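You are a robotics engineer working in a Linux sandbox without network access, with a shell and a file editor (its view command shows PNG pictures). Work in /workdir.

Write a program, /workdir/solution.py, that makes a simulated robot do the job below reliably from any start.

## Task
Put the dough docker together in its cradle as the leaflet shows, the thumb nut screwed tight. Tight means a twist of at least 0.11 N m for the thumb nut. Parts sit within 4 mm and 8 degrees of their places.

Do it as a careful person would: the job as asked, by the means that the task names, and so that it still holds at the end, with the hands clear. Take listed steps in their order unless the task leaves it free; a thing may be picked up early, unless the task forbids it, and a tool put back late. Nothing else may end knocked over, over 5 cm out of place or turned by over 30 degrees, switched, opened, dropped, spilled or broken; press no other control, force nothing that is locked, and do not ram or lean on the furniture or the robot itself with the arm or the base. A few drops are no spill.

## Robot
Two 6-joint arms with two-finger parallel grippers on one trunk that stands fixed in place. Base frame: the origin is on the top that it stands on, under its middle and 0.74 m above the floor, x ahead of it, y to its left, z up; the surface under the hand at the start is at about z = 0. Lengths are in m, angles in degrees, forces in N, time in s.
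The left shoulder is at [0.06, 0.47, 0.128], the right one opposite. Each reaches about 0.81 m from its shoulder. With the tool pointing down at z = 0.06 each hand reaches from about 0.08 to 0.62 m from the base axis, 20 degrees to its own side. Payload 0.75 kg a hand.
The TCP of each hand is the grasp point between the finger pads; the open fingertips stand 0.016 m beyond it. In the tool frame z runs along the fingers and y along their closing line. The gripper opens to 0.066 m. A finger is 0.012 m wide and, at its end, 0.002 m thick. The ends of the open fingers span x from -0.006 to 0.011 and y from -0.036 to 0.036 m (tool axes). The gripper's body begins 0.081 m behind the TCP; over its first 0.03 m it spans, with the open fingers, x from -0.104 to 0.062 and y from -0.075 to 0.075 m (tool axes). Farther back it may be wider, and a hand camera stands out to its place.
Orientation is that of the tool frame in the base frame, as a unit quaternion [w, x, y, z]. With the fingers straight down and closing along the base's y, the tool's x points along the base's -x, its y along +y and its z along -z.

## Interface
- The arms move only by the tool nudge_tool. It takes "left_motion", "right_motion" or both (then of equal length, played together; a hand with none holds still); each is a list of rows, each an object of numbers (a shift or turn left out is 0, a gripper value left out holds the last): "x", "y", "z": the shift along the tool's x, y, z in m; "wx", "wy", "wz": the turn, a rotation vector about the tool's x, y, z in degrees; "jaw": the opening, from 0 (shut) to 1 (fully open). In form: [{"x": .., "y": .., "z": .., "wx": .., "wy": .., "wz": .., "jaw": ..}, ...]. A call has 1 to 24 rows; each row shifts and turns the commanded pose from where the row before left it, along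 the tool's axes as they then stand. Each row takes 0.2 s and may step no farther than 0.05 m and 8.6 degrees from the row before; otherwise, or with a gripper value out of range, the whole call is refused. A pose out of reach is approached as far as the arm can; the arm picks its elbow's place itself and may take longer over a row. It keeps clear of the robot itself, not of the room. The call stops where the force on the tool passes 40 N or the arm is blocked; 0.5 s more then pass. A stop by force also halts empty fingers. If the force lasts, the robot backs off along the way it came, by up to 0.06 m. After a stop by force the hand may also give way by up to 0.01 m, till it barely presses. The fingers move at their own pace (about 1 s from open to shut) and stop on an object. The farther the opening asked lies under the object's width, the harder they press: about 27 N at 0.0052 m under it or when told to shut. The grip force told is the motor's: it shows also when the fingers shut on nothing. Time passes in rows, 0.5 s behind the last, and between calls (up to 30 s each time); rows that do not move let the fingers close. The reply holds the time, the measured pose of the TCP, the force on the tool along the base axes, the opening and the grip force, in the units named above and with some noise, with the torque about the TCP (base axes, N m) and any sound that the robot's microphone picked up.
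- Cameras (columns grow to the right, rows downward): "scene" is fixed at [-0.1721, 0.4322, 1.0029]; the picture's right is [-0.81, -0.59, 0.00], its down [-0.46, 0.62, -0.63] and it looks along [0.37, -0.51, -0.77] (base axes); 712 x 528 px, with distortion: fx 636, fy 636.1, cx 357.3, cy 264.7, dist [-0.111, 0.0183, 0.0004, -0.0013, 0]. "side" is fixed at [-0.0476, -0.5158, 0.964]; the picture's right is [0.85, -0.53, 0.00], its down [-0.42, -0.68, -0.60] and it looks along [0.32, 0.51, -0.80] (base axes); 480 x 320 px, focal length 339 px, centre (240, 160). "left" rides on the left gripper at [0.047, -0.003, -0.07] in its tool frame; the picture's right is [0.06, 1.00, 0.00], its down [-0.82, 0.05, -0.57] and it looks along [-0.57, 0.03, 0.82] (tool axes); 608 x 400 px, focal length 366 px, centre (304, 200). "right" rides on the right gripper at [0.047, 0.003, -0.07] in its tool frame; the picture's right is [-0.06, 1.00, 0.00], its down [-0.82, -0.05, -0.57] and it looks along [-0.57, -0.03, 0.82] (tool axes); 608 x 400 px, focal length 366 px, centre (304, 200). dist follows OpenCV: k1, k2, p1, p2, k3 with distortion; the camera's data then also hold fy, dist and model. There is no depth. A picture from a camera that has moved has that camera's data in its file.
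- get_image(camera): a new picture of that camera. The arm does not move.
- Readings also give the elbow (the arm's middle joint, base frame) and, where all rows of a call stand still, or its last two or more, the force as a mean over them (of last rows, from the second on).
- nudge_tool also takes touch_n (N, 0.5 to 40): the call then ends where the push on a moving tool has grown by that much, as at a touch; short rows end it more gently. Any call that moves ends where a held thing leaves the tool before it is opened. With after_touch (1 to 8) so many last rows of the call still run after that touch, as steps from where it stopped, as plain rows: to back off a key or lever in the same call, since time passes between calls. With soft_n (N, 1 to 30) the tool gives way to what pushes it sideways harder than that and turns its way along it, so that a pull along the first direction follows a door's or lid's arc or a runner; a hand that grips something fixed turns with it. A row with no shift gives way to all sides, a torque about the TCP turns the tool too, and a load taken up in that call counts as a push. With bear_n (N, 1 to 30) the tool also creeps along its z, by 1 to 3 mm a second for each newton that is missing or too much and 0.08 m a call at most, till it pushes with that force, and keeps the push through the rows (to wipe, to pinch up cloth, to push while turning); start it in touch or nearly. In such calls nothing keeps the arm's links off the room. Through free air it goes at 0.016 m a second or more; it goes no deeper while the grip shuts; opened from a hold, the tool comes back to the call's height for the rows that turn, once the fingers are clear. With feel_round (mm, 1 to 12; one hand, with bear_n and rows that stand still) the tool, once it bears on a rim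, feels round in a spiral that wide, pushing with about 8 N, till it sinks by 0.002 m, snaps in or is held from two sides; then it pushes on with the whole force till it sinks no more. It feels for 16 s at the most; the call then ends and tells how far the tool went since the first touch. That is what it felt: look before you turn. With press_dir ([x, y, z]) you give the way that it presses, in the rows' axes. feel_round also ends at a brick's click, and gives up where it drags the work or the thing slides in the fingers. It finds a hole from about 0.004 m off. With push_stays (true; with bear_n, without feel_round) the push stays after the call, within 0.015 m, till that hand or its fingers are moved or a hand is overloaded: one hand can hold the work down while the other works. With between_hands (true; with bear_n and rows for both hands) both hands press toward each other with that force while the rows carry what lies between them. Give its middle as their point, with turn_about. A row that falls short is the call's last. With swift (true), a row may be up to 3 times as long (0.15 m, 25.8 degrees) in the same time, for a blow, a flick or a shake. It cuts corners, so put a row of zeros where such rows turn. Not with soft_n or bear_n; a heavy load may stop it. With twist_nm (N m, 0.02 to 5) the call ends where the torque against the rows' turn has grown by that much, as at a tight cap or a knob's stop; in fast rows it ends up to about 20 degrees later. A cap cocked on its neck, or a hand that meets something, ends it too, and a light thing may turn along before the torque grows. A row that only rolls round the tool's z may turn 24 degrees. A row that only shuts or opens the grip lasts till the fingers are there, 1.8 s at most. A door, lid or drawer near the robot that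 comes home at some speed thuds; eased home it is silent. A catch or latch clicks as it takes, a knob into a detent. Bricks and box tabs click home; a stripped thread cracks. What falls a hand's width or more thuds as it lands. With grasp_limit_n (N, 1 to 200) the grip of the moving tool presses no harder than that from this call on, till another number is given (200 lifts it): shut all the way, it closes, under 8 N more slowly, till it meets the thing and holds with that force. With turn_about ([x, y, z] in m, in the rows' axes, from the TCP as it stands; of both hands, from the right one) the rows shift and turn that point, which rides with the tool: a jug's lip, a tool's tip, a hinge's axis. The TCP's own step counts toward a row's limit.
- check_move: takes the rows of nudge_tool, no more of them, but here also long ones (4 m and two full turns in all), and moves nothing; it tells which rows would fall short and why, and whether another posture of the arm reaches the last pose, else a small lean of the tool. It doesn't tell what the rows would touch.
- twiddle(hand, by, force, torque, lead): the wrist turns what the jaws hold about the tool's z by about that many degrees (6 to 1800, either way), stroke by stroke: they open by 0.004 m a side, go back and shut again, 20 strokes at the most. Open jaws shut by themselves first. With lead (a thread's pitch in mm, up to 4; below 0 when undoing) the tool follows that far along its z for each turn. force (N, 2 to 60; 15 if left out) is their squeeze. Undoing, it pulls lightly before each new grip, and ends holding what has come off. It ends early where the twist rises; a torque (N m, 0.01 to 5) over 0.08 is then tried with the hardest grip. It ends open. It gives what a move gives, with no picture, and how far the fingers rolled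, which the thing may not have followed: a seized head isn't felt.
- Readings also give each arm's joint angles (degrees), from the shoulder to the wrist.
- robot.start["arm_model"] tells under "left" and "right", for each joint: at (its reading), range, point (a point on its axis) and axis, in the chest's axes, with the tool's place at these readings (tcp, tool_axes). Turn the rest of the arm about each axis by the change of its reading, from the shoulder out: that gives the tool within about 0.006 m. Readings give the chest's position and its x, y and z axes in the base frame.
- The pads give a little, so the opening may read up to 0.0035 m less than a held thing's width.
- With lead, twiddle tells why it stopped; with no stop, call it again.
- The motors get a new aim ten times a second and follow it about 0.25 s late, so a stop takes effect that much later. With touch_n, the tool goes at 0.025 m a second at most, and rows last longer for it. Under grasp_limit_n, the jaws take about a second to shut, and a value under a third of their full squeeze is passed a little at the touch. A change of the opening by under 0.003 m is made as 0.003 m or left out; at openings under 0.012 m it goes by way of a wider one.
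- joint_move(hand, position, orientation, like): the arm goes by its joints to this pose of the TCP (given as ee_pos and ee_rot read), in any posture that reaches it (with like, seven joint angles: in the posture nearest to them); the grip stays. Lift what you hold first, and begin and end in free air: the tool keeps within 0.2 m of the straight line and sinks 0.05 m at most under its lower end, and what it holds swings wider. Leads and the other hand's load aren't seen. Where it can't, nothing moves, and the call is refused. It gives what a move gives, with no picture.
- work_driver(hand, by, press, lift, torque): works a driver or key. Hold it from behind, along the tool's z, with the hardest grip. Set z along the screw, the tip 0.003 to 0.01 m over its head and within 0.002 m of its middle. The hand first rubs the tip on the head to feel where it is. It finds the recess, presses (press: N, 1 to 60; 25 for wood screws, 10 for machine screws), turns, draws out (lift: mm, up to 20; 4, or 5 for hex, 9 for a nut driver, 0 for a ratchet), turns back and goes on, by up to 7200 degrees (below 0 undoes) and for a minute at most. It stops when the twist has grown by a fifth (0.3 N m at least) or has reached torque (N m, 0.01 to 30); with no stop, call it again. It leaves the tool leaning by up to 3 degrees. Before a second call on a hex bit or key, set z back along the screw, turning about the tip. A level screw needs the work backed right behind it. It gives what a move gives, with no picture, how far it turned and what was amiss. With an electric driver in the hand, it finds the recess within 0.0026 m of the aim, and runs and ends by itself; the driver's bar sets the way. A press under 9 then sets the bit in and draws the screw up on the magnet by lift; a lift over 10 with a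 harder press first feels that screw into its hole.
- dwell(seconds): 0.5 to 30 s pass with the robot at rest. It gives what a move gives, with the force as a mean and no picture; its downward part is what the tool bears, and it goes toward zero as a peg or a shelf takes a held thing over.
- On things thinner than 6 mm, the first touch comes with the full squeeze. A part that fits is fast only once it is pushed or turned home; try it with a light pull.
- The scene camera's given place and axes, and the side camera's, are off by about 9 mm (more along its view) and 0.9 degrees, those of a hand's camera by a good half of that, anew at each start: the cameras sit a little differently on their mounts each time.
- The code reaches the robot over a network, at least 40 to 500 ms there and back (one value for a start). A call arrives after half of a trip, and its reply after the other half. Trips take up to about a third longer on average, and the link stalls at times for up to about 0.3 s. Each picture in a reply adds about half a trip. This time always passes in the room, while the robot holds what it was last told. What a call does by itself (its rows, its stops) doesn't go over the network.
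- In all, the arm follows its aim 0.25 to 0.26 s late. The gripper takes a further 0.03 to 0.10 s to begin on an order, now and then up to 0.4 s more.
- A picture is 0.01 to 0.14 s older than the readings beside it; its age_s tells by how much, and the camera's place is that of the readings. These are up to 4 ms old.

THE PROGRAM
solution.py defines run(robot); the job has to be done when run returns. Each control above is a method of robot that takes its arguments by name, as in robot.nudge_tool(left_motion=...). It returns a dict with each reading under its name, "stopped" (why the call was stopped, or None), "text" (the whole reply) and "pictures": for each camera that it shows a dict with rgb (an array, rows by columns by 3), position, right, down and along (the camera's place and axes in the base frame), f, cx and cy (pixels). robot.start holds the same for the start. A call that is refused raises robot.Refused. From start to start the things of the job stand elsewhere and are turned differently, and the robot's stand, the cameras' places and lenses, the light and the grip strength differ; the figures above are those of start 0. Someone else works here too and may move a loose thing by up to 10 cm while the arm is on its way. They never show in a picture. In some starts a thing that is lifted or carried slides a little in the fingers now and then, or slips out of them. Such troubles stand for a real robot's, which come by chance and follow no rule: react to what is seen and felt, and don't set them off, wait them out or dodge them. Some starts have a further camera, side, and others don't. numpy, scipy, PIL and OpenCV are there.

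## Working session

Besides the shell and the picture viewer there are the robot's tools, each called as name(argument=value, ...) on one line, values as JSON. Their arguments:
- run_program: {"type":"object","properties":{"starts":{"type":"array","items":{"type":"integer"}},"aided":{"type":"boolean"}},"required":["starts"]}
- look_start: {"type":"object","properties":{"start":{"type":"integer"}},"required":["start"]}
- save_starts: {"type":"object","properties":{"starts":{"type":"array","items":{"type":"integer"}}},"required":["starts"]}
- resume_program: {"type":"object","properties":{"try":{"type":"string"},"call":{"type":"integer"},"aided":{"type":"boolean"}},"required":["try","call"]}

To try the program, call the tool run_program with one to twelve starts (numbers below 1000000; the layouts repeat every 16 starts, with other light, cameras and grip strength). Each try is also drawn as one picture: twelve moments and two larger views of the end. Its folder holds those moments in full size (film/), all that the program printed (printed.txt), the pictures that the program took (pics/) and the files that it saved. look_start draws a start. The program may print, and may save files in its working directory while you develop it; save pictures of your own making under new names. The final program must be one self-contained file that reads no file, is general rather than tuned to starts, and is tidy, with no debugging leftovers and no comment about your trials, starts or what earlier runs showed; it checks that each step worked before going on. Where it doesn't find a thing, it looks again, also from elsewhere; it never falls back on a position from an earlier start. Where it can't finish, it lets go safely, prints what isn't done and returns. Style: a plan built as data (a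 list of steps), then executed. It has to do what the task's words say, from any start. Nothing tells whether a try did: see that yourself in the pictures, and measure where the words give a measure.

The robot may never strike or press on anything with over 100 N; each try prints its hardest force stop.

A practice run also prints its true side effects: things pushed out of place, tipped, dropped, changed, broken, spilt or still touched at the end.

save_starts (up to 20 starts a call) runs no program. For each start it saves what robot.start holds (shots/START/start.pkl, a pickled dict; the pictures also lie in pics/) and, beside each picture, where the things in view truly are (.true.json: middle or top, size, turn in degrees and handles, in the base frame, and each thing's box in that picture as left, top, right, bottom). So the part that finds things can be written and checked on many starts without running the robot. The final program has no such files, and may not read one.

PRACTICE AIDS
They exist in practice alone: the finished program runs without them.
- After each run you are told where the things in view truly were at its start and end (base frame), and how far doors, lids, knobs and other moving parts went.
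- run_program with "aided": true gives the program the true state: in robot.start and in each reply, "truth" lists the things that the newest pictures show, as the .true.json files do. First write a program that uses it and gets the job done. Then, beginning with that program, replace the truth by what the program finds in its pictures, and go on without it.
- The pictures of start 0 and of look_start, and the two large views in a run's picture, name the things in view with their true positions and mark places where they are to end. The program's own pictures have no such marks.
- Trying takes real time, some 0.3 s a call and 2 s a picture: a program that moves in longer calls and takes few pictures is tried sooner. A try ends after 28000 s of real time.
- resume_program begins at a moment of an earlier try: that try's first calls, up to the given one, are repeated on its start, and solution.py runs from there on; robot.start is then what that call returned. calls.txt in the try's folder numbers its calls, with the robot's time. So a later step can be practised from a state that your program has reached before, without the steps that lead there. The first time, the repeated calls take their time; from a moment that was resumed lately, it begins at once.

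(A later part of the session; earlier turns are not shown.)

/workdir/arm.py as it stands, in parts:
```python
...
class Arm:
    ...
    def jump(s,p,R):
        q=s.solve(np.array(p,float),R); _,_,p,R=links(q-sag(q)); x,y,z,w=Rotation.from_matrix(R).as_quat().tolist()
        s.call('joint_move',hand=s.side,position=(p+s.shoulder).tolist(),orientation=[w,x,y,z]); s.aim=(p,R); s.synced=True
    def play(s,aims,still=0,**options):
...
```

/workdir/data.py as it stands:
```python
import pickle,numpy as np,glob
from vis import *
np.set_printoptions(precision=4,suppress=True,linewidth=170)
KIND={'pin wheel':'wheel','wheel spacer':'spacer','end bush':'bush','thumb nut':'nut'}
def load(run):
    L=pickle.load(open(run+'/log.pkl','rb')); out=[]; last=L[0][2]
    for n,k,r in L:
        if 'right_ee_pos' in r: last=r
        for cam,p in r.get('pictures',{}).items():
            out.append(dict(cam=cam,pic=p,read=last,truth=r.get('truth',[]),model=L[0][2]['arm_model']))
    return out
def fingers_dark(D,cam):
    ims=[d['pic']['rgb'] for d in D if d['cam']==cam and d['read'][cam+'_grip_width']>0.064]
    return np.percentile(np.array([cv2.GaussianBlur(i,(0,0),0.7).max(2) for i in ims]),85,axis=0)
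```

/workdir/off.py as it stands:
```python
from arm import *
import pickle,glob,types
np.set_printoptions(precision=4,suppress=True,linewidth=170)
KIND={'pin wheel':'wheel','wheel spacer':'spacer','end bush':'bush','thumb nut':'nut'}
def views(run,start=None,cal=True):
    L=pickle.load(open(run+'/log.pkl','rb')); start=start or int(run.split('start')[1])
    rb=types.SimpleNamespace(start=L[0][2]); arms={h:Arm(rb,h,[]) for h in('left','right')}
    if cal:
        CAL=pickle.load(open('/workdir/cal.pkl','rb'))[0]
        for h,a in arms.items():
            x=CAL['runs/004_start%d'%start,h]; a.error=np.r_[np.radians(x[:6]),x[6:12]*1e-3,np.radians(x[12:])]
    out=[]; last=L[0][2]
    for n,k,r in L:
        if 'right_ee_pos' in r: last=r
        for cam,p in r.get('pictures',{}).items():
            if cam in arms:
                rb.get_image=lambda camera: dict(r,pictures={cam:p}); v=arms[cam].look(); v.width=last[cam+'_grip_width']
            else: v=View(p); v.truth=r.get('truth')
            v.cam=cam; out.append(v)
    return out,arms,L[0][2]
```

View /workdir/v/m.png

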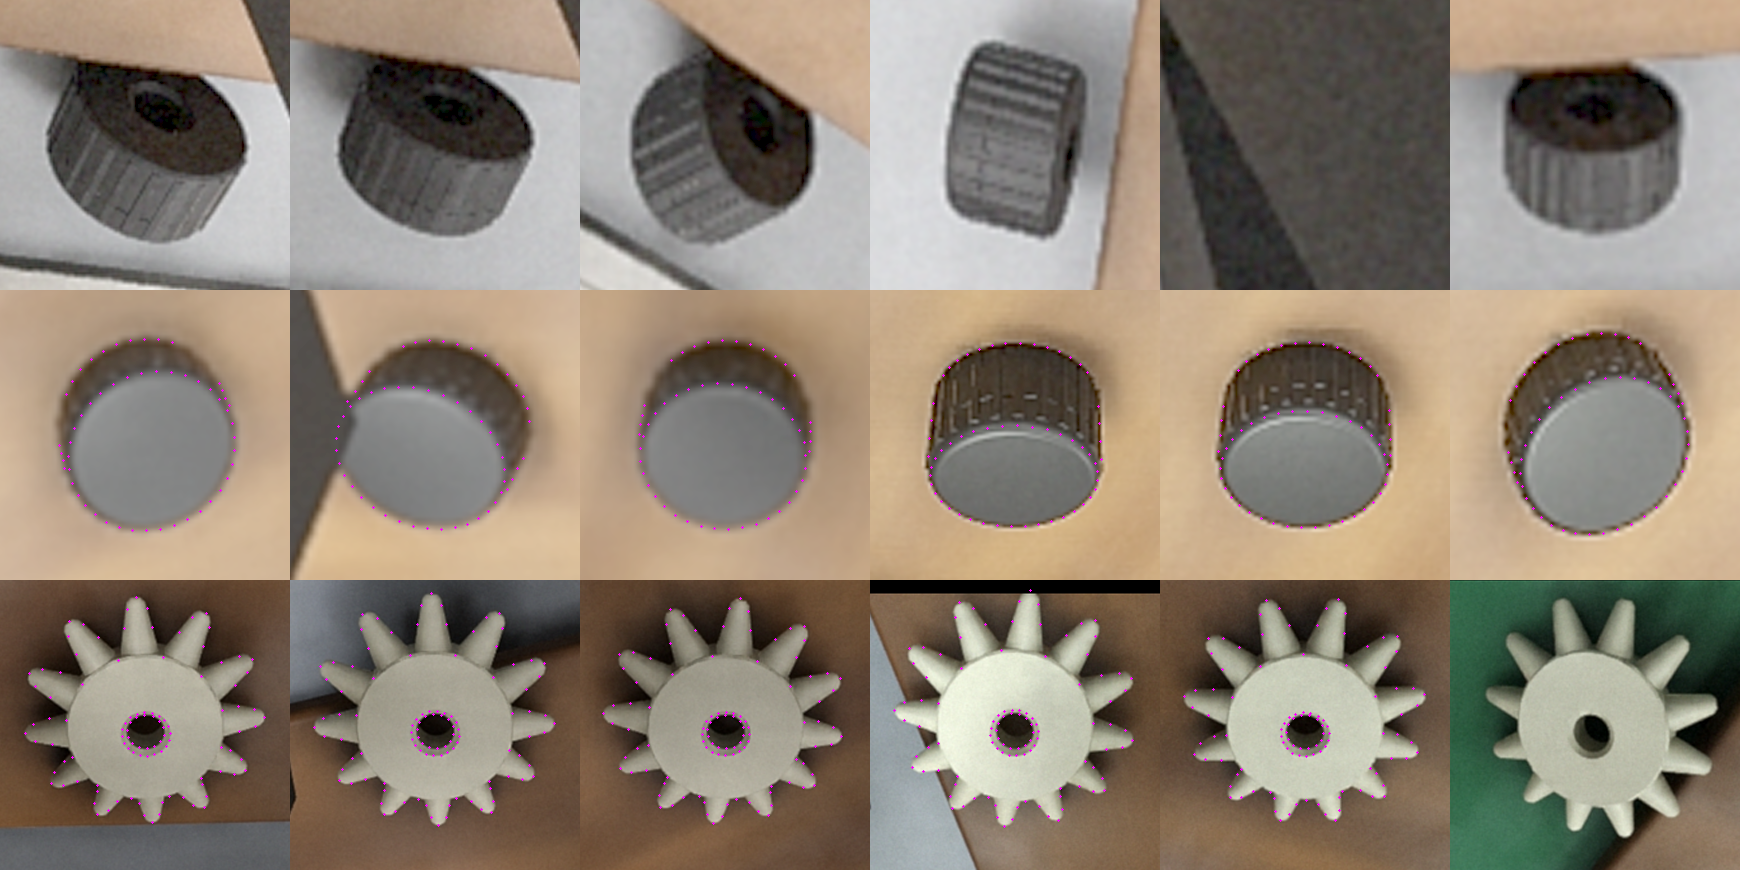

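```bash
mkdir -p /workdir/src && cd /workdir/src && cat > a_head.py <<'E'
"""Assemble the dough docker: thread the parts on its axle in the leaflet's order, then screw the nut tight.

The arms calibrate themselves on the loose parts, look closely before every grasp, and
measure the held part and the axle's tip in the same pictures before every threading.
"""
from dataclasses import dataclass, field

import cv2
import numpy as np
from scipy import ndimage
from scipy.spatial.transform import Rotation

# Parts, as (radius, half height).
SHAPES = {'bush': (0.012, 0.005), 'spacer': (0.010, 0.005), 'wheel': (0.028, 0.005), 'nut': (0.014, 0.0085)}
HUB, MOUTH, BORE = 0.018, 0.0054, 0.0042
STACK = ['bush'] + ['wheel', 'spacer'] * 5 + ['wheel', 'bush']

# The work: heights over the table, and places along the frame from the axle toward the handle.
BOARD_TOP, COLLAR_TOP, HANDLE_HEIGHT, TIP_HEIGHT = 0.014, 0.033, 0.096, 0.176
HANDLE_MIDDLE, BOARD_MIDDLE, LEAFLET_FOOT = 0.140, 0.0695, 0.270
BOARD_HALF = np.array([0.145, 0.280])
AXLE_RADIUS, THREAD_LENGTH, THREAD_PITCH = 0.004, 0.012, 0.00125

# The robot.
UPPER_ARM, ELBOW_BEND, FOREARM, HAND = 0.30585, np.arctan2(0.05955, 0.3), 0.3, 0.1998
REACH = 0.595
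JOINT_LOW = np.radians([-150, -98, 20, -100, 12, -165])
JOINT_HIGH = np.radians([150, 66, 172, 100, 122, 165])
FRICTION = np.radians([0.26, 0.48, 0.48, 0.1, 0.12, 0.25])
OPENING, FINGERTIP, PAD_X = 0.066, 0.016, 0.0036

X, Y, UP = np.eye(3)
FLANGE = np.column_stack([-UP, Y, X])
DOWN = np.diag([-1.0, 1.0, -1.0])


class Trouble(Exception):
    """A step did not work."""


# ---------------------------------------------------------------- geometry

def norm(v):
    return np.linalg.norm(v, axis=-1)


def unit(v):
    return v / np.maximum(norm(v), 1e-12)[..., None]


def rot(vector):
    return Rotation.from_rotvec(vector).as_matrix()


def rotvec(matrix):
    return Rotation.from_matrix(matrix).as_rotvec()


def turn(axis, angle):
    """Rotations about axis 0, 1 or 2, one for each angle."""
    angle = np.asarray(angle, float)
    i, j = (axis + 1) % 3, (axis + 2) % 3
    matrix = np.zeros(angle.shape + (3, 3))
    matrix[..., axis, axis] = 1
    matrix[..., i, i] = matrix[..., j, j] = np.cos(angle)
    matrix[..., j, i], matrix[..., i, j] = np.sin(angle), -np.sin(angle)
    return matrix


def pointing(yaw, lean=0.0):
    """Tool axes with the fingers down, leaning toward the heading yaw (degrees)."""
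    return turn(2, np.radians(yaw)) @ turn(1, -np.radians(lean)) @ DOWN


def upright(normal):
    """Some axes whose z is the normal."""
    first = X if abs(normal[0]) < 0.9 else Y
    first = unit(first - normal * (first @ normal))
    return np.column_stack([first, np.cross(normal, first), normal])


def degrees_between(a, b):
    return np.degrees(np.arccos(np.clip((a * b).sum(-1), -1, 1)))


def spokes(count, phase=0.0):
    angle = np.arange(count) * 2 * np.pi / count + phase
    return np.column_stack([np.cos(angle), np.sin(angle), np.zeros(count)])


def links(q):
    """Elbow, wrist and TCP (from the shoulder) and the tool's axes at these joint angles."""
    waist = turn(2, q[..., 0])
    elbow = (waist @ turn(1, q[..., 1] + ELBOW_BEND))[..., 2] * UPPER_ARM
    forearm = waist @ turn(1, q[..., 1] + q[..., 2] - np.pi / 2)
    wrist = elbow + forearm[..., 0] * FOREARM
    axes = forearm @ turn(0, q[..., 3]) @ turn(1, q[..., 4]) @ turn(0, q[..., 5]) @ FLANGE
    return elbow, wrist, wrist + axes[..., 2] * HAND, axes


def joint_angles(tcp, axes):
    """The inverse of links. Out of reach, the elbow comes out straight."""
    wrist = tcp - axes[..., 2] * HAND
    far = norm(wrist)
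    waist = np.arctan2(wrist[..., 1], wrist[..., 0])
    raised = np.arccos(np.clip((UPPER_ARM ** 2 + far ** 2 - FOREARM ** 2) / (2 * UPPER_ARM * far), -1, 1))
    shoulder = np.arctan2(norm(wrist[..., :2]), wrist[..., 2]) - raised - ELBOW_BEND
    elbow = np.arccos(np.clip((far ** 2 - UPPER_ARM ** 2 - FOREARM ** 2) / (2 * UPPER_ARM * FOREARM), -1, 1))
    elbow = elbow + ELBOW_BEND
    rest = np.swapaxes(turn(2, waist) @ turn(1, shoulder + elbow - np.pi / 2), -1, -2) @ axes @ FLANGE.T
    return np.stack([waist, shoulder, elbow, np.arctan2(rest[..., 1, 0], -rest[..., 2, 0]),
                     np.arccos(np.clip(rest[..., 0, 0], -1, 1)), np.arctan2(rest[..., 0, 1], rest[..., 0, 2])], -1)


def sag(q):
    """How far gravity pulls each joint past its command."""
    elbow, wrist, tcp, _ = links(q)
    upper, fore, hand = np.array([elbow, wrist - elbow, tcp - wrist]) @ turn(2, q[0])[:, 0]
    return np.radians([0, 2.9 * upper + 1.9 * fore + 0.5 * hand, 2.1 * fore + 1.5 * hand, 0, 2 * hand, 0])


E
cat > b_vision.py <<'E'
# ---------------------------------------------------------------- pictures

class View:
    """A picture and the camera that took it."""

    def __init__(self, picture):
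        self.soft = cv2.GaussianBlur(np.asarray(picture['rgb'], np.float32), (0, 0), 0.7)
        self.free = np.ones(self.soft.shape[:2], bool)
        self.eye = np.array(picture['position'], float)
        self.axes = rot(rotvec(np.column_stack([picture['right'], picture['down'], picture['along']])))
        self.lens = np.array([[picture['f'], 0, picture['cx'] - 0.5],
                              [0, picture.get('fy', picture['f']), picture['cy'] - 0.5], [0, 0, 1]])
        self.distortion = np.array(picture.get('dist', np.zeros(5)), float)
        self.cast = np.zeros(2)
        self.q = None

    def project(self, points):
        local = (points - self.eye) @ self.axes
        depth = np.maximum(local[..., 2], 1e-3)
        x, y = local[..., 0] / depth, local[..., 1] / depth
        if self.distortion.any():
            k1, k2, p1, p2, k3 = self.distortion
            r = np.minimum(x * x + y * y, 1.5)
            gain = 1 + r * (k1 + r * (k2 + r * k3))
            x, y = x * gain + 2 * p1 * x * y + p2 * (r + 2 * x * x), y * gain + p1 * (r + 2 * y * y) + 2 * p2 * x * y
        return np.stack([x * self.lens[0, 0], y * self.lens[1, 1]], -1) + self.lens[:2, 2]

    def rays(self, pixels):
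        pixels = np.asarray(pixels, float)
        flat = cv2.undistortPoints(pixels.reshape(-1, 1, 2), self.lens, self.distortion).reshape(pixels.shape)
        return unit(np.concatenate([flat, np.ones(pixels.shape[:-1] + (1,))], -1) @ self.axes.T)

    def on_plane(self, pixels, height):
        rays = self.rays(pixels)
        return self.eye + rays * (height - self.eye[2]) / np.minimum(rays[..., 2:], -1e-3)

    def scale(self, point):
        """Pixels per metre at a point."""
        return self.lens[0, 0] / max((point - self.eye) @ self.axes[:, 2], 1e-3)

    def sees(self, pixels):
        height, width = self.free.shape
        u, v = np.round(pixels[..., 0]).astype(int), np.round(pixels[..., 1]).astype(int)
        inside = (u > 1) & (u < width - 2) & (v > 1) & (v < height - 2)
        return inside & self.free[v.clip(0, height - 1), u.clip(0, width - 1)]

    def sample(self, pixels):
        grid = pixels.reshape(pixels.shape[0], -1, 2).astype(np.float32)
        colours = cv2.remap(self.soft, grid, None, cv2.INTER_LINEAR, borderMode=cv2.BORDER_REPLICATE)
        return colours.reshape(pixels.shape[:-1] + (3,))

    def tones(self, colours):
        """Log ratios of red and of blue to green, less the camera's cast, and the green itself."""
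        logs = np.log(colours + 6)
        return logs[..., 0] - logs[..., 1] - self.cast[0], logs[..., 2] - logs[..., 1] - self.cast[1], colours[..., 1]

    def wood_cast(self):
        """How far the board's wood is off its true tone, if enough of it shows."""
        red, blue, green = self.tones(self.soft[::5, ::5])
        wood = (red > 0.12) & (red < 0.55) & (blue < -0.15) & (blue > -0.8) & (green > 45) & self.free[::5, ::5]
        if wood.mean() < 0.05:
            return None
        return np.clip(self.cast + [np.median(red[wood]) - 0.28, np.median(blue[wood]) + 0.35], -0.08, 0.08)

    def masks(self, kind, colours):
        """Where colours could be those of a kind of part, from the loosest reading to the strictest."""
        red, blue, green = self.tones(colours)
        usual = np.median(self.soft[::5, ::5, 1][self.free[::5, ::5]])
        if kind == 'spacer':
            return [(blue - red > step) & (blue > 0.12) & (green > 15) for step in (0.3, 0.48)]
        if kind == 'bush':
            glare = (colours[..., 0] > 240) & (red < 0.12) & (blue < 0.0)
            yellow = [(-blue - 1.3 * red > step) & (red > -0.05) & (green > 25) for step in (0.12, 0.2, 0.3)]
            return [mask | glare for mask in yellow]
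        if kind == 'wheel':
            cream = (red > -0.1) & (red < 0.16) & (blue > -0.32) & (blue < 0.1)
            return [cream & (green > min(step * usual, 235)) for step in (0.8, 1.15, 1.4, 1.7)]
        return [(abs(red) < 0.3) & (abs(blue) < 0.35) & (green < step * usual) for step in (0.95, 0.7, 0.45)]

    def edges(self, points, tangents, reach):
        """Search across each outline point for an edge: its pixel, normal, offset, contrast, visibility."""
        pixels = self.project(points)
        along = unit(self.project(points + unit(tangents) * 2e-4) - pixels)
        normals = np.column_stack([-along[:, 1], along[:, 0]])
        steps = np.arange(-np.ceil(2 * reach) - 3, np.ceil(2 * reach) + 4) * 0.5
        line = pixels[:, None] + normals[:, None] * steps[None, :, None]
        profile = sum(self.sample(line + along[:, None] * k) for k in (-1, 0, 1)) / 3
        slope = norm(profile[:, 2:] - profile[:, :-2])
        contrast = (slope / (profile[:, 1:-1].mean(2) + 30))[:, 1:-1]
        contrast *= (slope[:, 1:-1] >= slope[:, 2:]) & (slope[:, 1:-1] >= slope[:, :-2])
        steps = steps[2:-2]
        best = (np.minimum(contrast, 0.25 + 0.1 * contrast) * np.exp(-0.5 * (steps / reach) ** 2)).argmax(1)
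        rows = np.arange(len(pixels))
        before, peak, after = (slope[rows, best + k] for k in range(3))
        offsets = steps[best] + 0.25 * np.clip((before - after) / np.minimum(before - 2 * peak + after, -1e-6), -1, 1)
        seen = self.sees(pixels)
        return pixels, normals, offsets, contrast[rows, best] * seen, seen


@dataclass(eq=False)
class Part:
    """A part's pose, how well its outline matched the pictures, and the sightings of it."""
    kind: str
    centre: np.ndarray
    axes: np.ndarray
    quality: float = 0.0
    shown: float = 0.0
    sightings: list = field(default_factory=list)

    @property
    def normal(self):
        return self.axes[:, 2]

    @property
    def flat(self):
        return abs(self.normal[2]) > np.cos(np.radians(5))

    def moved(self, place, axes):
        """The same part, carried from the given frame's axes into the base frame."""
        return Part(self.kind, place + axes @ self.centre, axes @ self.axes, self.quality, self.shown)

    def seen_from(self, place, axes):
        return self.moved(-place @ axes, axes.T)


def ring(radius, height, count, phase=0.0):
    out = spokes(count, phase)
    return out * radius + UP * height, np.cross(UP, out)


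def flanks(radius, heights, eye):
    """The two silhouette lines of an upright cylinder."""
    angles = np.arctan2(eye[1], eye[0]) + np.arccos(min(radius / norm(eye[:2]), 1)) * np.array([1, -1])
    points = np.array([[radius * np.cos(a), radius * np.sin(a), z] for a in angles for z in heights])
    return points, np.tile(UP, (len(points), 1))


def outline(kind, eye, detail):
    """Points, tangents and weights of the edges that show from the eye, in the thing's own axes."""
    pieces = []

    def add(edge, weight=1.0, keep=slice(None)):
        pieces.append((edge[0][keep], edge[1][keep], np.full(len(edge[0][keep]), weight)))

    def facing(edge):
        return (unit(eye - edge[0]) * unit(edge[0] * [1, 1, 0])).sum(1)

    side = np.sign(eye[2])
    if kind == 'tip':
        add(ring(0.0029, 0, 16))
        shoulder, foot = ring(AXLE_RADIUS, -0.0012, 24), ring(AXLE_RADIUS, -THREAD_LENGTH, 24)
        add(shoulder, keep=facing(shoulder) < 0.05)
        add(foot, 0.5, facing(foot) > 0.1)
        add(flanks(AXLE_RADIUS, np.linspace(-0.011, -0.002, 8), eye))
    elif kind == 'wheel':
        out = spokes(12)
        across = unit(np.cross(out, eye - out * 0.027))
        for way in (across, -across):
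            for share in (0.35, 0.85):
                add((out * (0.0195 + 0.0075 * share) + way * (0.0036 - 0.0019 * share), out * 0.0075 - way * 0.0019))
        sight = unit(eye - out * 0.027)
        aslant = (out * sight).sum(1, keepdims=True)
        add((out * 0.027 + unit(out - sight * aslant) * 0.001 + unit(out * aslant - sight) * aslant * 0.0007, across))
        add(ring(HUB - 0.0002, side * 0.0048, 12, np.pi / 12), 0.5)
    else:
        radius, half = SHAPES[kind]
        bevel = 0.0006 if kind == 'nut' else 0.0002
        add(ring(radius - bevel, side * (half - bevel), 36))
        foot = ring(radius - bevel, -side * (half - bevel), 36)
        add(foot, 1.0 if kind == 'nut' else 0.5, facing(foot) > 0.2)
        if norm(eye[:2]) > 0.4 * abs(eye[2]):
            add(flanks(radius, np.array([-0.6, -0.2, 0.2, 0.6]) * half, eye))
    if detail and kind in STACK and abs(eye[2]) > 0.3 * norm(eye):
        add(ring(MOUTH, side * 0.005, 24))
    return [np.concatenate(column) for column in zip(*pieces)]


def fit(views, guess, height=None, steady=None, reaches=(4, 3, 2, 1.5, 1, 1)):
    """Draw a pose onto the edges in the views; height (value, spread) and steady (rad) hold it back."""
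    centre, axes = guess.centre, guess.axes
    for reach in reaches:
        rows, targets = [np.diag([100.0, 100, 100, 2, 2, 2])], [np.zeros(6)]
        matched = shown = total = 0.0
        for view in views:
            scale = view.scale(centre)
            points, tangents, weights = outline(guess.kind, (view.eye - centre) @ axes, reach <= 2 and scale > 1500)
            points = points @ axes.T
            span = reach * max(1, scale / 2500)
            pixels, normals, offsets, contrast, seen = view.edges(centre + points, tangents @ axes.T, span)
            shifts = view.project(centre + points[:, None] + np.eye(3) * 1e-4) - pixels[:, None]
            slopes = (shifts * normals[:, None]).sum(2) * 1e4
            trust = weights * np.sqrt(np.clip(contrast / 0.1, 0, 1) / (1 + (2 * offsets / span) ** 2))
            rows.append(np.hstack([slopes, np.cross(points, slopes)]) * trust[:, None])
            targets.append(offsets * trust)
            matched += weights @ (np.clip(contrast / 0.06, 0, 1) * np.exp(-0.5 * (offsets / (0.8 * span)) ** 2))
            shown, total = shown + weights @ seen, total + weights.sum()
        if height:
            rows.append([[0, 0, 1 / height[1], 0, 0, 0]])
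            targets.append([(height[0] - centre[2]) / height[1]])
        if steady:
            rows.append(np.hstack([np.zeros((2, 3)), axes[:, :2].T]) / steady)
            targets.append(axes[:, :2].T @ np.cross(axes[:, 2], guess.normal) / steady)
        step = np.linalg.lstsq(np.vstack(rows), np.concatenate(targets), rcond=None)[0]
        centre, axes = centre + step[:3], rot(step[3:]) @ axes
    return Part(guess.kind, centre, axes, matched / max(shown, 0.6 * total), shown / total)


def face_colours(view, part, radii):
    """The colours on rings of the face that the view looks at."""
    side = np.sign((view.eye - part.centre) @ part.normal)
    points = np.vstack([ring(radius, side * SHAPES[part.kind][1], 16)[0] for radius in radii])
    pixels = view.project(part.centre + points @ part.axes.T)
    return view.sample(pixels)[view.sees(pixels)]


def colour_match(view, part):
    """The share of a part's face that has the colour of its kind."""
    colours = face_colours(view, part, (0.0068, 0.0085))
    return view.masks(part.kind, colours)[0].mean() if len(colours) > 5 else 0.0


def blobs(view, kind):
    """Pixels at the middles of patches that have a part's colour and size."""
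    radius, found = SHAPES[kind][0], []
    for mask in view.masks(kind, view.soft)[::-1]:
        labels, _ = ndimage.label(mask & view.free)
        for index, box in enumerate(ndimage.find_objects(labels), 1):
            patch = labels[box] == index
            if patch.sum() < 15:
                continue
            corner = np.array([box[1].start, box[0].start])
            hull = cv2.convexHull(np.argwhere(patch)[:, ::-1] + corner)
            moments = cv2.moments(hull)
            if moments['m00'] < 8:
                continue
            pixel = np.array([moments['m10'], moments['m01']]) / moments['m00']
            middle, rays = view.rays(pixel), view.rays(hull[:, 0])
            place = view.on_plane(pixel, 0.018)
            rim = (rays / (rays @ middle)[:, None]) @ upright(middle)[:, :2] * norm(place - view.eye) / radius
            wide, narrow = cv2.minEnclosingCircle(rim.astype(np.float32))[1], min(cv2.minAreaRect(rim.astype(np.float32))[1])
            if not (0.65 < wide < 1.45 and narrow > 0.55):
                continue
            if kind == 'wheel':
                depth = ndimage.distance_transform_edt(np.pad(ndimage.binary_fill_holes(patch), 1))
                pixel = np.argwhere(depth > 0.85 * depth.max()).mean(0)[::-1] - 1 + corner
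            if all(norm(pixel - other) > 0.25 * radius * view.scale(place) for other in found):
                found.append(pixel)
    return found


def locate(views, kind, pixel, floor):
    """The pose of a part that shows at a pixel of the first view: lying flat, leaning or on its side."""
    radius, half = SHAPES[kind]

    def attempts(lean, headings, reaches):
        height = floor + radius * np.sin(lean) + half * np.cos(lean)
        for heading in headings:
            axes = upright(UP * np.cos(lean) + heading * np.sin(lean))
            centre = views[0].on_plane(pixel, height + (half if kind == 'wheel' else 0)) - UP * half * (kind == 'wheel')
            for spin in ((0, 10, 20) if kind == 'wheel' else (0,)):
                guess = Part(kind, centre, axes @ turn(2, np.radians(spin)))
                yield fit(views, guess, (height, 0.008), 0.2 if lean else 0.04, reaches)

    best = max(attempts(0.0, [X], (5, 3, 2, 1.5, 1, 1)), key=lambda part: part.quality)
    if best.quality < 0.78:
        leans = {'wheel': (22,), 'nut': (35, 90)}.get(kind, (30, 55, 90))
        rough = [part for lean in leans for part in attempts(np.radians(lean), spokes(8), (5, 3, 1.5))]
        for part in sorted(rough, key=lambda part: -part.quality)[:3]:
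            part = fit(views, part, (part.centre[2], 0.008), reaches=(3, 2, 1.5, 1, 1))
            if part.quality > best.quality + 0.06 * best.flat:
                best = part
    return best


E
cd /workdir && cat > t17.py <<'E'
import sys,time,pickle,glob,numpy as np
import off
exec(open('src/a_head.py').read()+open('src/b_vision.py').read())
from data import fingers_dark,load
np.set_printoptions(precision=2,suppress=True,linewidth=170)
KIND=off.KIND
def work(st):
    run='runs/004_start%d'%st
    V,arms,S=off.views(run); D=load(run); F={c:cv2.erode((fingers_dark(D,c)>70).astype(np.uint8),np.ones((5,5)))>0 for c in arms}
    fr=np.array([t for t in S['truth'] if t['name']=='docker frame'][0]['centre']); out=[]; t0=time.time(); nv=0
    for i,(o,d) in enumerate(zip(V,D)):
        if o.cam not in arms or o.width<0.064: continue
        v=View(d['pic']); v.eye,v.axes,v.free=o.eye,o.axes,F[o.cam]; c=v.wood_cast(); nv+=1
        if c is not None: v.cast=c
        T=[t for t in d['truth'] if t['name'] in KIND]; hit=set()
        for k in SHAPES:
            for px in blobs(v,k):
                P=v.on_plane(px,0.018)
                if P[0]>fr[0]+0.175 or P[0]<0 or abs(P[1])>0.6: continue
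                floor=0.014 if abs(P[0]-fr[0]+0.026)<0.145 and abs(P[1]-fr[1])<0.28 else 0
                p=locate([v],k,px,floor); cm=colour_match(v,p)
                m=[j for j,t in enumerate(T) if KIND[t['name']]==k and norm(np.array(t['centre'])-p.centre)<0.02]
                tt=T[m[0]] if m else None
                if m and p.quality>0.6: hit.add(m[0])
                out.append(dict(st=st,i=i,k=k,q=p.quality,sh=p.shown,cm=cm,tilt=degrees_between(abs(p.normal),UP),tt=tt,c=p.centre,eye=v.eye,px=px))
        for j,t in enumerate(T):
            c=np.array(t['centre']); r=SHAPES[KIND[t['name']]][0]
            if j not in hit and v.sees(v.project(c+spokes(8)*r)).all(): out.append(dict(st=st,i=i,k=KIND[t['name']],miss=True,tt=t,eye=v.eye,px=v.project(c)))
    print(st,nv,(time.time()-t0)/nv); return out
if __name__=='__main__':
    from multiprocessing import Pool
    pickle.dump(sum(Pool(2).map(work,(1,3,4,7,11,13)),[]),open('det.pkl','wb'))
E
cat > t18.py <<'E'
import pickle,numpy as np
np.set_printoptions(precision=2,suppress=True,linewidth=170)
O=pickle.load(open('det.pkl','rb'))
for k in('bush','spacer','wheel','nut'):
    A=[o for o in O if o['k']==k]; T=[o for o in A if o['tt'] and 'miss' not in o]; F=[o for o in A if not o['tt']]; M=[o for o in A if 'miss' in o]
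    print(k,'true',len(T),'q',np.percentile([o['q'] for o in T],[2,10,50,90]),'cm',np.percentile([o['cm'] for o in T],[2,10,50]),'false',len(F),[(o['st'],o['i'],round(o['q'],2),round(o['cm'],1)) for o in sorted(F,key=lambda o:-o['q']*(o['cm']>.4))[:5]].__repr__().replace('np.float64',''),'miss',len(M))
    for lo,hi in((0,.14),(.14,.2),(.2,.35),(.35,1)):
        G=[o for o in T if o['q']>.6 and o['sh']>.9 and lo<np.linalg.norm(o['c']-o['eye'])<hi and o['tt']['tilt'] in(0,180)]
        if G:
            e=np.array([(np.linalg.norm(o['c']-o['eye'])-np.linalg.norm(o['tt']['centre']-o['eye']))*1e3 for o in G]); print('    ',hi,len(G),'range err %.2f +- %.2f'%(e.mean(),e.std()),'tilt',np.percentile([o['tilt'] for o in G],[50,90,100]),'q %.2f'%np.median([o['q'] for o in G]))
    print('     tilted',[(o['tt']['tilt'],int(o['tilt']),round(float(o['q']),2)) for o in T if o['tt']['tilt'] not in(0,180)][:24])
E
OMP_NUM_THREADS=1 python3 t17.py && python3 t18.py
```

```text
1 41 0.5600975315745284
7 35 0.6042877878461566
13 37 0.6079881513440931
3 33 0.6337729439590917
4 37 0.6198652821618158
11 41 0.5792939721084223
bush true 169 q [0.52 0.73 0.89 0.94] cm [0.66 1.   1.  ] false 254 [(4, 11, (0.92), (0.7)), (1, 11, (0.87), (0.5)), (1, 9, (0.86), (0.4)), (1, 36, (0.8), (0.5)), (13, 32, (0.8), (0.4))] miss 4
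     0.14 4 range err -1.90 +- 0.87 tilt [0.59 1.12 1.18] q 0.92
     0.2 13 range err -4.05 +- 1.59 tilt [0.82 1.23 1.89] q 0.89
     0.35 57 range err -5.90 +- 3.08 tilt [ 1.43  1.92 26.87] q 0.90
     1 61 range err -5.53 +- 5.18 tilt [ 1.63  2.5  89.96] q 0.89
     tilted []
spacer true 412 q [0.54 0.74 0.92 0.96] cm [0.   0.84 1.  ] false 6 [(3, 32, (0.83), (0.7)), (3, 34, (0.8), (1.0)), (13, 6, (0.8), (0.7)), (7, 8, (0.72), (0.9)), (4, 36, (0.86), (0.3))] miss 24
     0.14 10 range err -4.74 +- 0.83 tilt [1.22 1.37 1.44] q 0.90
     0.2 24 range err -5.94 +- 1.08 tilt [0.66 1.5  1.79] q 0.88
     0.35 147 range err -7.95 +- 3.36 tilt [ 1.37  2.06 82.19] q 0.92
     1 145 range err -6.20 +- 5.30 tilt [ 1.66  2.39 89.38] q 0.93
     tilted [(90, 88, 0.75), (90, 59, 0.73), (90, 89, 0.85), (90, 86, 0.95), (90, 48, 0.89), (90, 88, 0.9), (90, 87, 0.78), (51, 53, 0.86), (51, 53, 0.9), (51, 54, 0.9), (51, 44, 0.91), (51, 52, 0.89), (51, 52, 0.9), (51, 53, 0.87), (51, 52, 0.88), (51, 53, 0.88)]
wheel true 460 q [0.24 0.41 0.87 0.97] cm [0.84 0.97 1.  ] false 309 [(11, 10, (0.59), (1.0)), (3, 6, (0.57), (1.0)), (1, 34, (0.57), (1.0)), (11, 28, (0.56), (1.0)), (13, 37, (0.56), (1.0))] miss 22
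     0.14 16 range err -0.48 +- 0.71 tilt [0.33 0.67 1.1 ] q 0.85
     0.2 29 range err -0.67 +- 0.91 tilt [0.35 0.69 0.87] q 0.85
     0.35 97 range err -0.41 +- 1.31 tilt [ 0.25  0.53 32.3 ] q 0.96
     1 152 range err 2.59 +- 2.56 tilt [0.31 0.52 0.81] q 0.92
     tilted [(35, 34, 0.94), (35, 3, 0.45), (35, 23, 0.31), (35, 0, 0.26), (35, 1, 0.37), (15, 15, 0.97), (15, 24, 0.47), (15, 39, 0.47), (15, 15, 0.81), (15, 15, 0.86), (15, 3, 0.47), (15, 15, 0.96), (15, 21, 0.66), (17, 16, 0.96), (17, 23, 0.45), (17, 16, 0.83), (17, 16, 0.78), (32, 30, 0.72), (17, 17, 0.77), (17, 17, 0.76), (32, 32, 0.93), (32, 31, 0.82), (32, 31, 0.89), (32, 0, 0.19)]
nut true 109 q [0.42 0.62 0.91 0.94] cm [0.04 0.73 1.  ] false 1426 [(3, 32, (0.87), (1.0)), (4, 34, (0.87), (1.0)), (3, 7, (0.87), (0.5)), (1, 14, (0.83), (1.0)), (7, 32, (0.83), (1.0))] miss 6
     0.14 1 range err -7.92 +- 0.00 tilt [29.33 29.33 29.33] q 0.86
     0.2 4 range err -1.47 +- 1.65 tilt [3.24 4.79 5.01] q 0.84
     0.35 32 range err -3.39 +- 3.66 tilt [1.84 4.2  9.59] q 0.91
     1 39 range err -1.24 +- 4.97 tilt [0.87 1.85 3.  ] q 0.93
     tilted [(90, 88, 0.8), (90, 88, 0.81), (90, 88, 0.86), (90, 88, 0.87), (90, 88, 0.75), (90, 89, 0.77), (90, 89, 0.78), (90, 89, 0.83), (90, 89, 0.74), (90, 88, 0.85), (90, 89, 0.93)]
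```

```bash
cd /workdir && cat > t19.py <<'E'
exec(open('t17.py').read().split('def work')[0])
O=pickle.load(open('det.pkl','rb')); ims=[]; S={}
sel=[]
for k in SHAPES:
    sel+=sorted([o for o in O if o['k']==k and not o['tt'] and o['cm']>.4 and o['q']>.6],key=lambda o:-o['q'])[:12]
    sel+=[o for o in O if o['k']==k and 'miss' in o][::2][:12]
tiles={}
for st in(1,3,4,7,11,13):
    run='runs/004_start%d'%st; V,arms,_=off.views(run); D=load(run)
    for o in sel:
        if o['st']==st:
            im=D[o['i']]['pic']['rgb']; M=np.array([[1.5,0,75-1.5*o['px'][0]],[0,1.5,75-1.5*o['px'][1]]]); t=cv2.warpAffine(im,M,(150,150)); cv2.putText(t,o['k']+(' miss' if 'miss' in o else ' %.2f'%o['q']),(2,12),0,.45,(255,0,255)); tiles[id(o)]=t
    for o in O:
        if o['st']==st and o['tt'] and 'miss' not in o and o['q']>.75 and o['sh']>.95 and o['tt']['tilt'] in(0,180) and o['tilt']<5 and norm(o['c']-o['eye'])<0.25 and o['k']!='wheel':
            v=View(D[o['i']]['pic']); v.eye,v.axes=V[o['i']].eye,V[o['i']].axes; k=o['k']; r,h=SHAPES[k]
            z=(0.014 if o['tt']['centre'][2]>0.015 else 0)+h; c=v.on_plane(v.project(o['c']),z)
            for name,rr,zz in(('top',r,h),('mouth',MOUTH,h),('foot',r,-h)):
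                p,t=ring(rr,zz,36); px,n,of,ct,_=v.edges(c+p,t,2.5); out=unit(p*[1,1,0]); rad=((v.project(c+p+out*1e-3)-px)*n).sum(1); mm=of/rad
                f=(unit(v.eye-c-p)*out).sum(1)
                for nm,m in(('near',f>.15),('far',f<-.15),('side',abs(f)<.15)):
                    if (m&(ct>.04)).sum()>2: S.setdefault((k,name,nm),[]).append(np.median(mm[m&(ct>.04)]))
for k in sorted(S): print(k,len(S[k]),'%.2f %.2f'%(np.median(S[k]),np.std(S[k])))
ims=[tiles[id(o)] for o in sel]; ims+=[ims[0]*0]*(-len(ims)%12)
cv2.imwrite('v/m.png',np.vstack([np.hstack(ims[i:i+12]) for i in range(0,len(ims),12)])[...,::-1])
E
python3 t19.py
```

```text
('bush', 'foot', 'far') 16 0.04 0.70
('bush', 'foot', 'near') 24 0.14 0.23
('bush', 'foot', 'side') 24 0.27 0.10
('bush', 'mouth', 'far') 24 0.18 0.43
('bush', 'mouth', 'near') 24 -0.06 0.18
('bush', 'mouth', 'side') 24 0.04 0.31
('bush', 'top', 'far') 24 0.02 0.14
('bush', 'top', 'near') 24 0.35 0.25
('bush', 'top', 'side') 24 0.01 0.22
('nut', 'foot', 'far') 5 0.25 0.55
('nut', 'foot', 'near') 5 -0.93 0.26
('nut', 'foot', 'side') 5 -0.01 0.09
('nut', 'mouth', 'near') 1 -0.29 0.00
('nut', 'top', 'far') 5 -1.22 0.26
('nut', 'top', 'near') 5 -0.61 0.42
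('nut', 'top', 'side') 5 -0.19 0.18
('spacer', 'foot', 'far') 50 0.27 0.81
('spacer', 'foot', 'near') 50 -0.03 0.25
('spacer', 'foot', 'side') 50 0.26 0.12
('spacer', 'mouth', 'far') 50 0.14 0.82
('spacer', 'mouth', 'near') 50 -0.25 0.23
('spacer', 'mouth', 'side') 50 0.04 0.41
('spacer', 'top', 'far') 50 0.13 0.09
('spacer', 'top', 'near') 50 0.47 0.23
('spacer', 'top', 'side') 50 0.21 0.13
```

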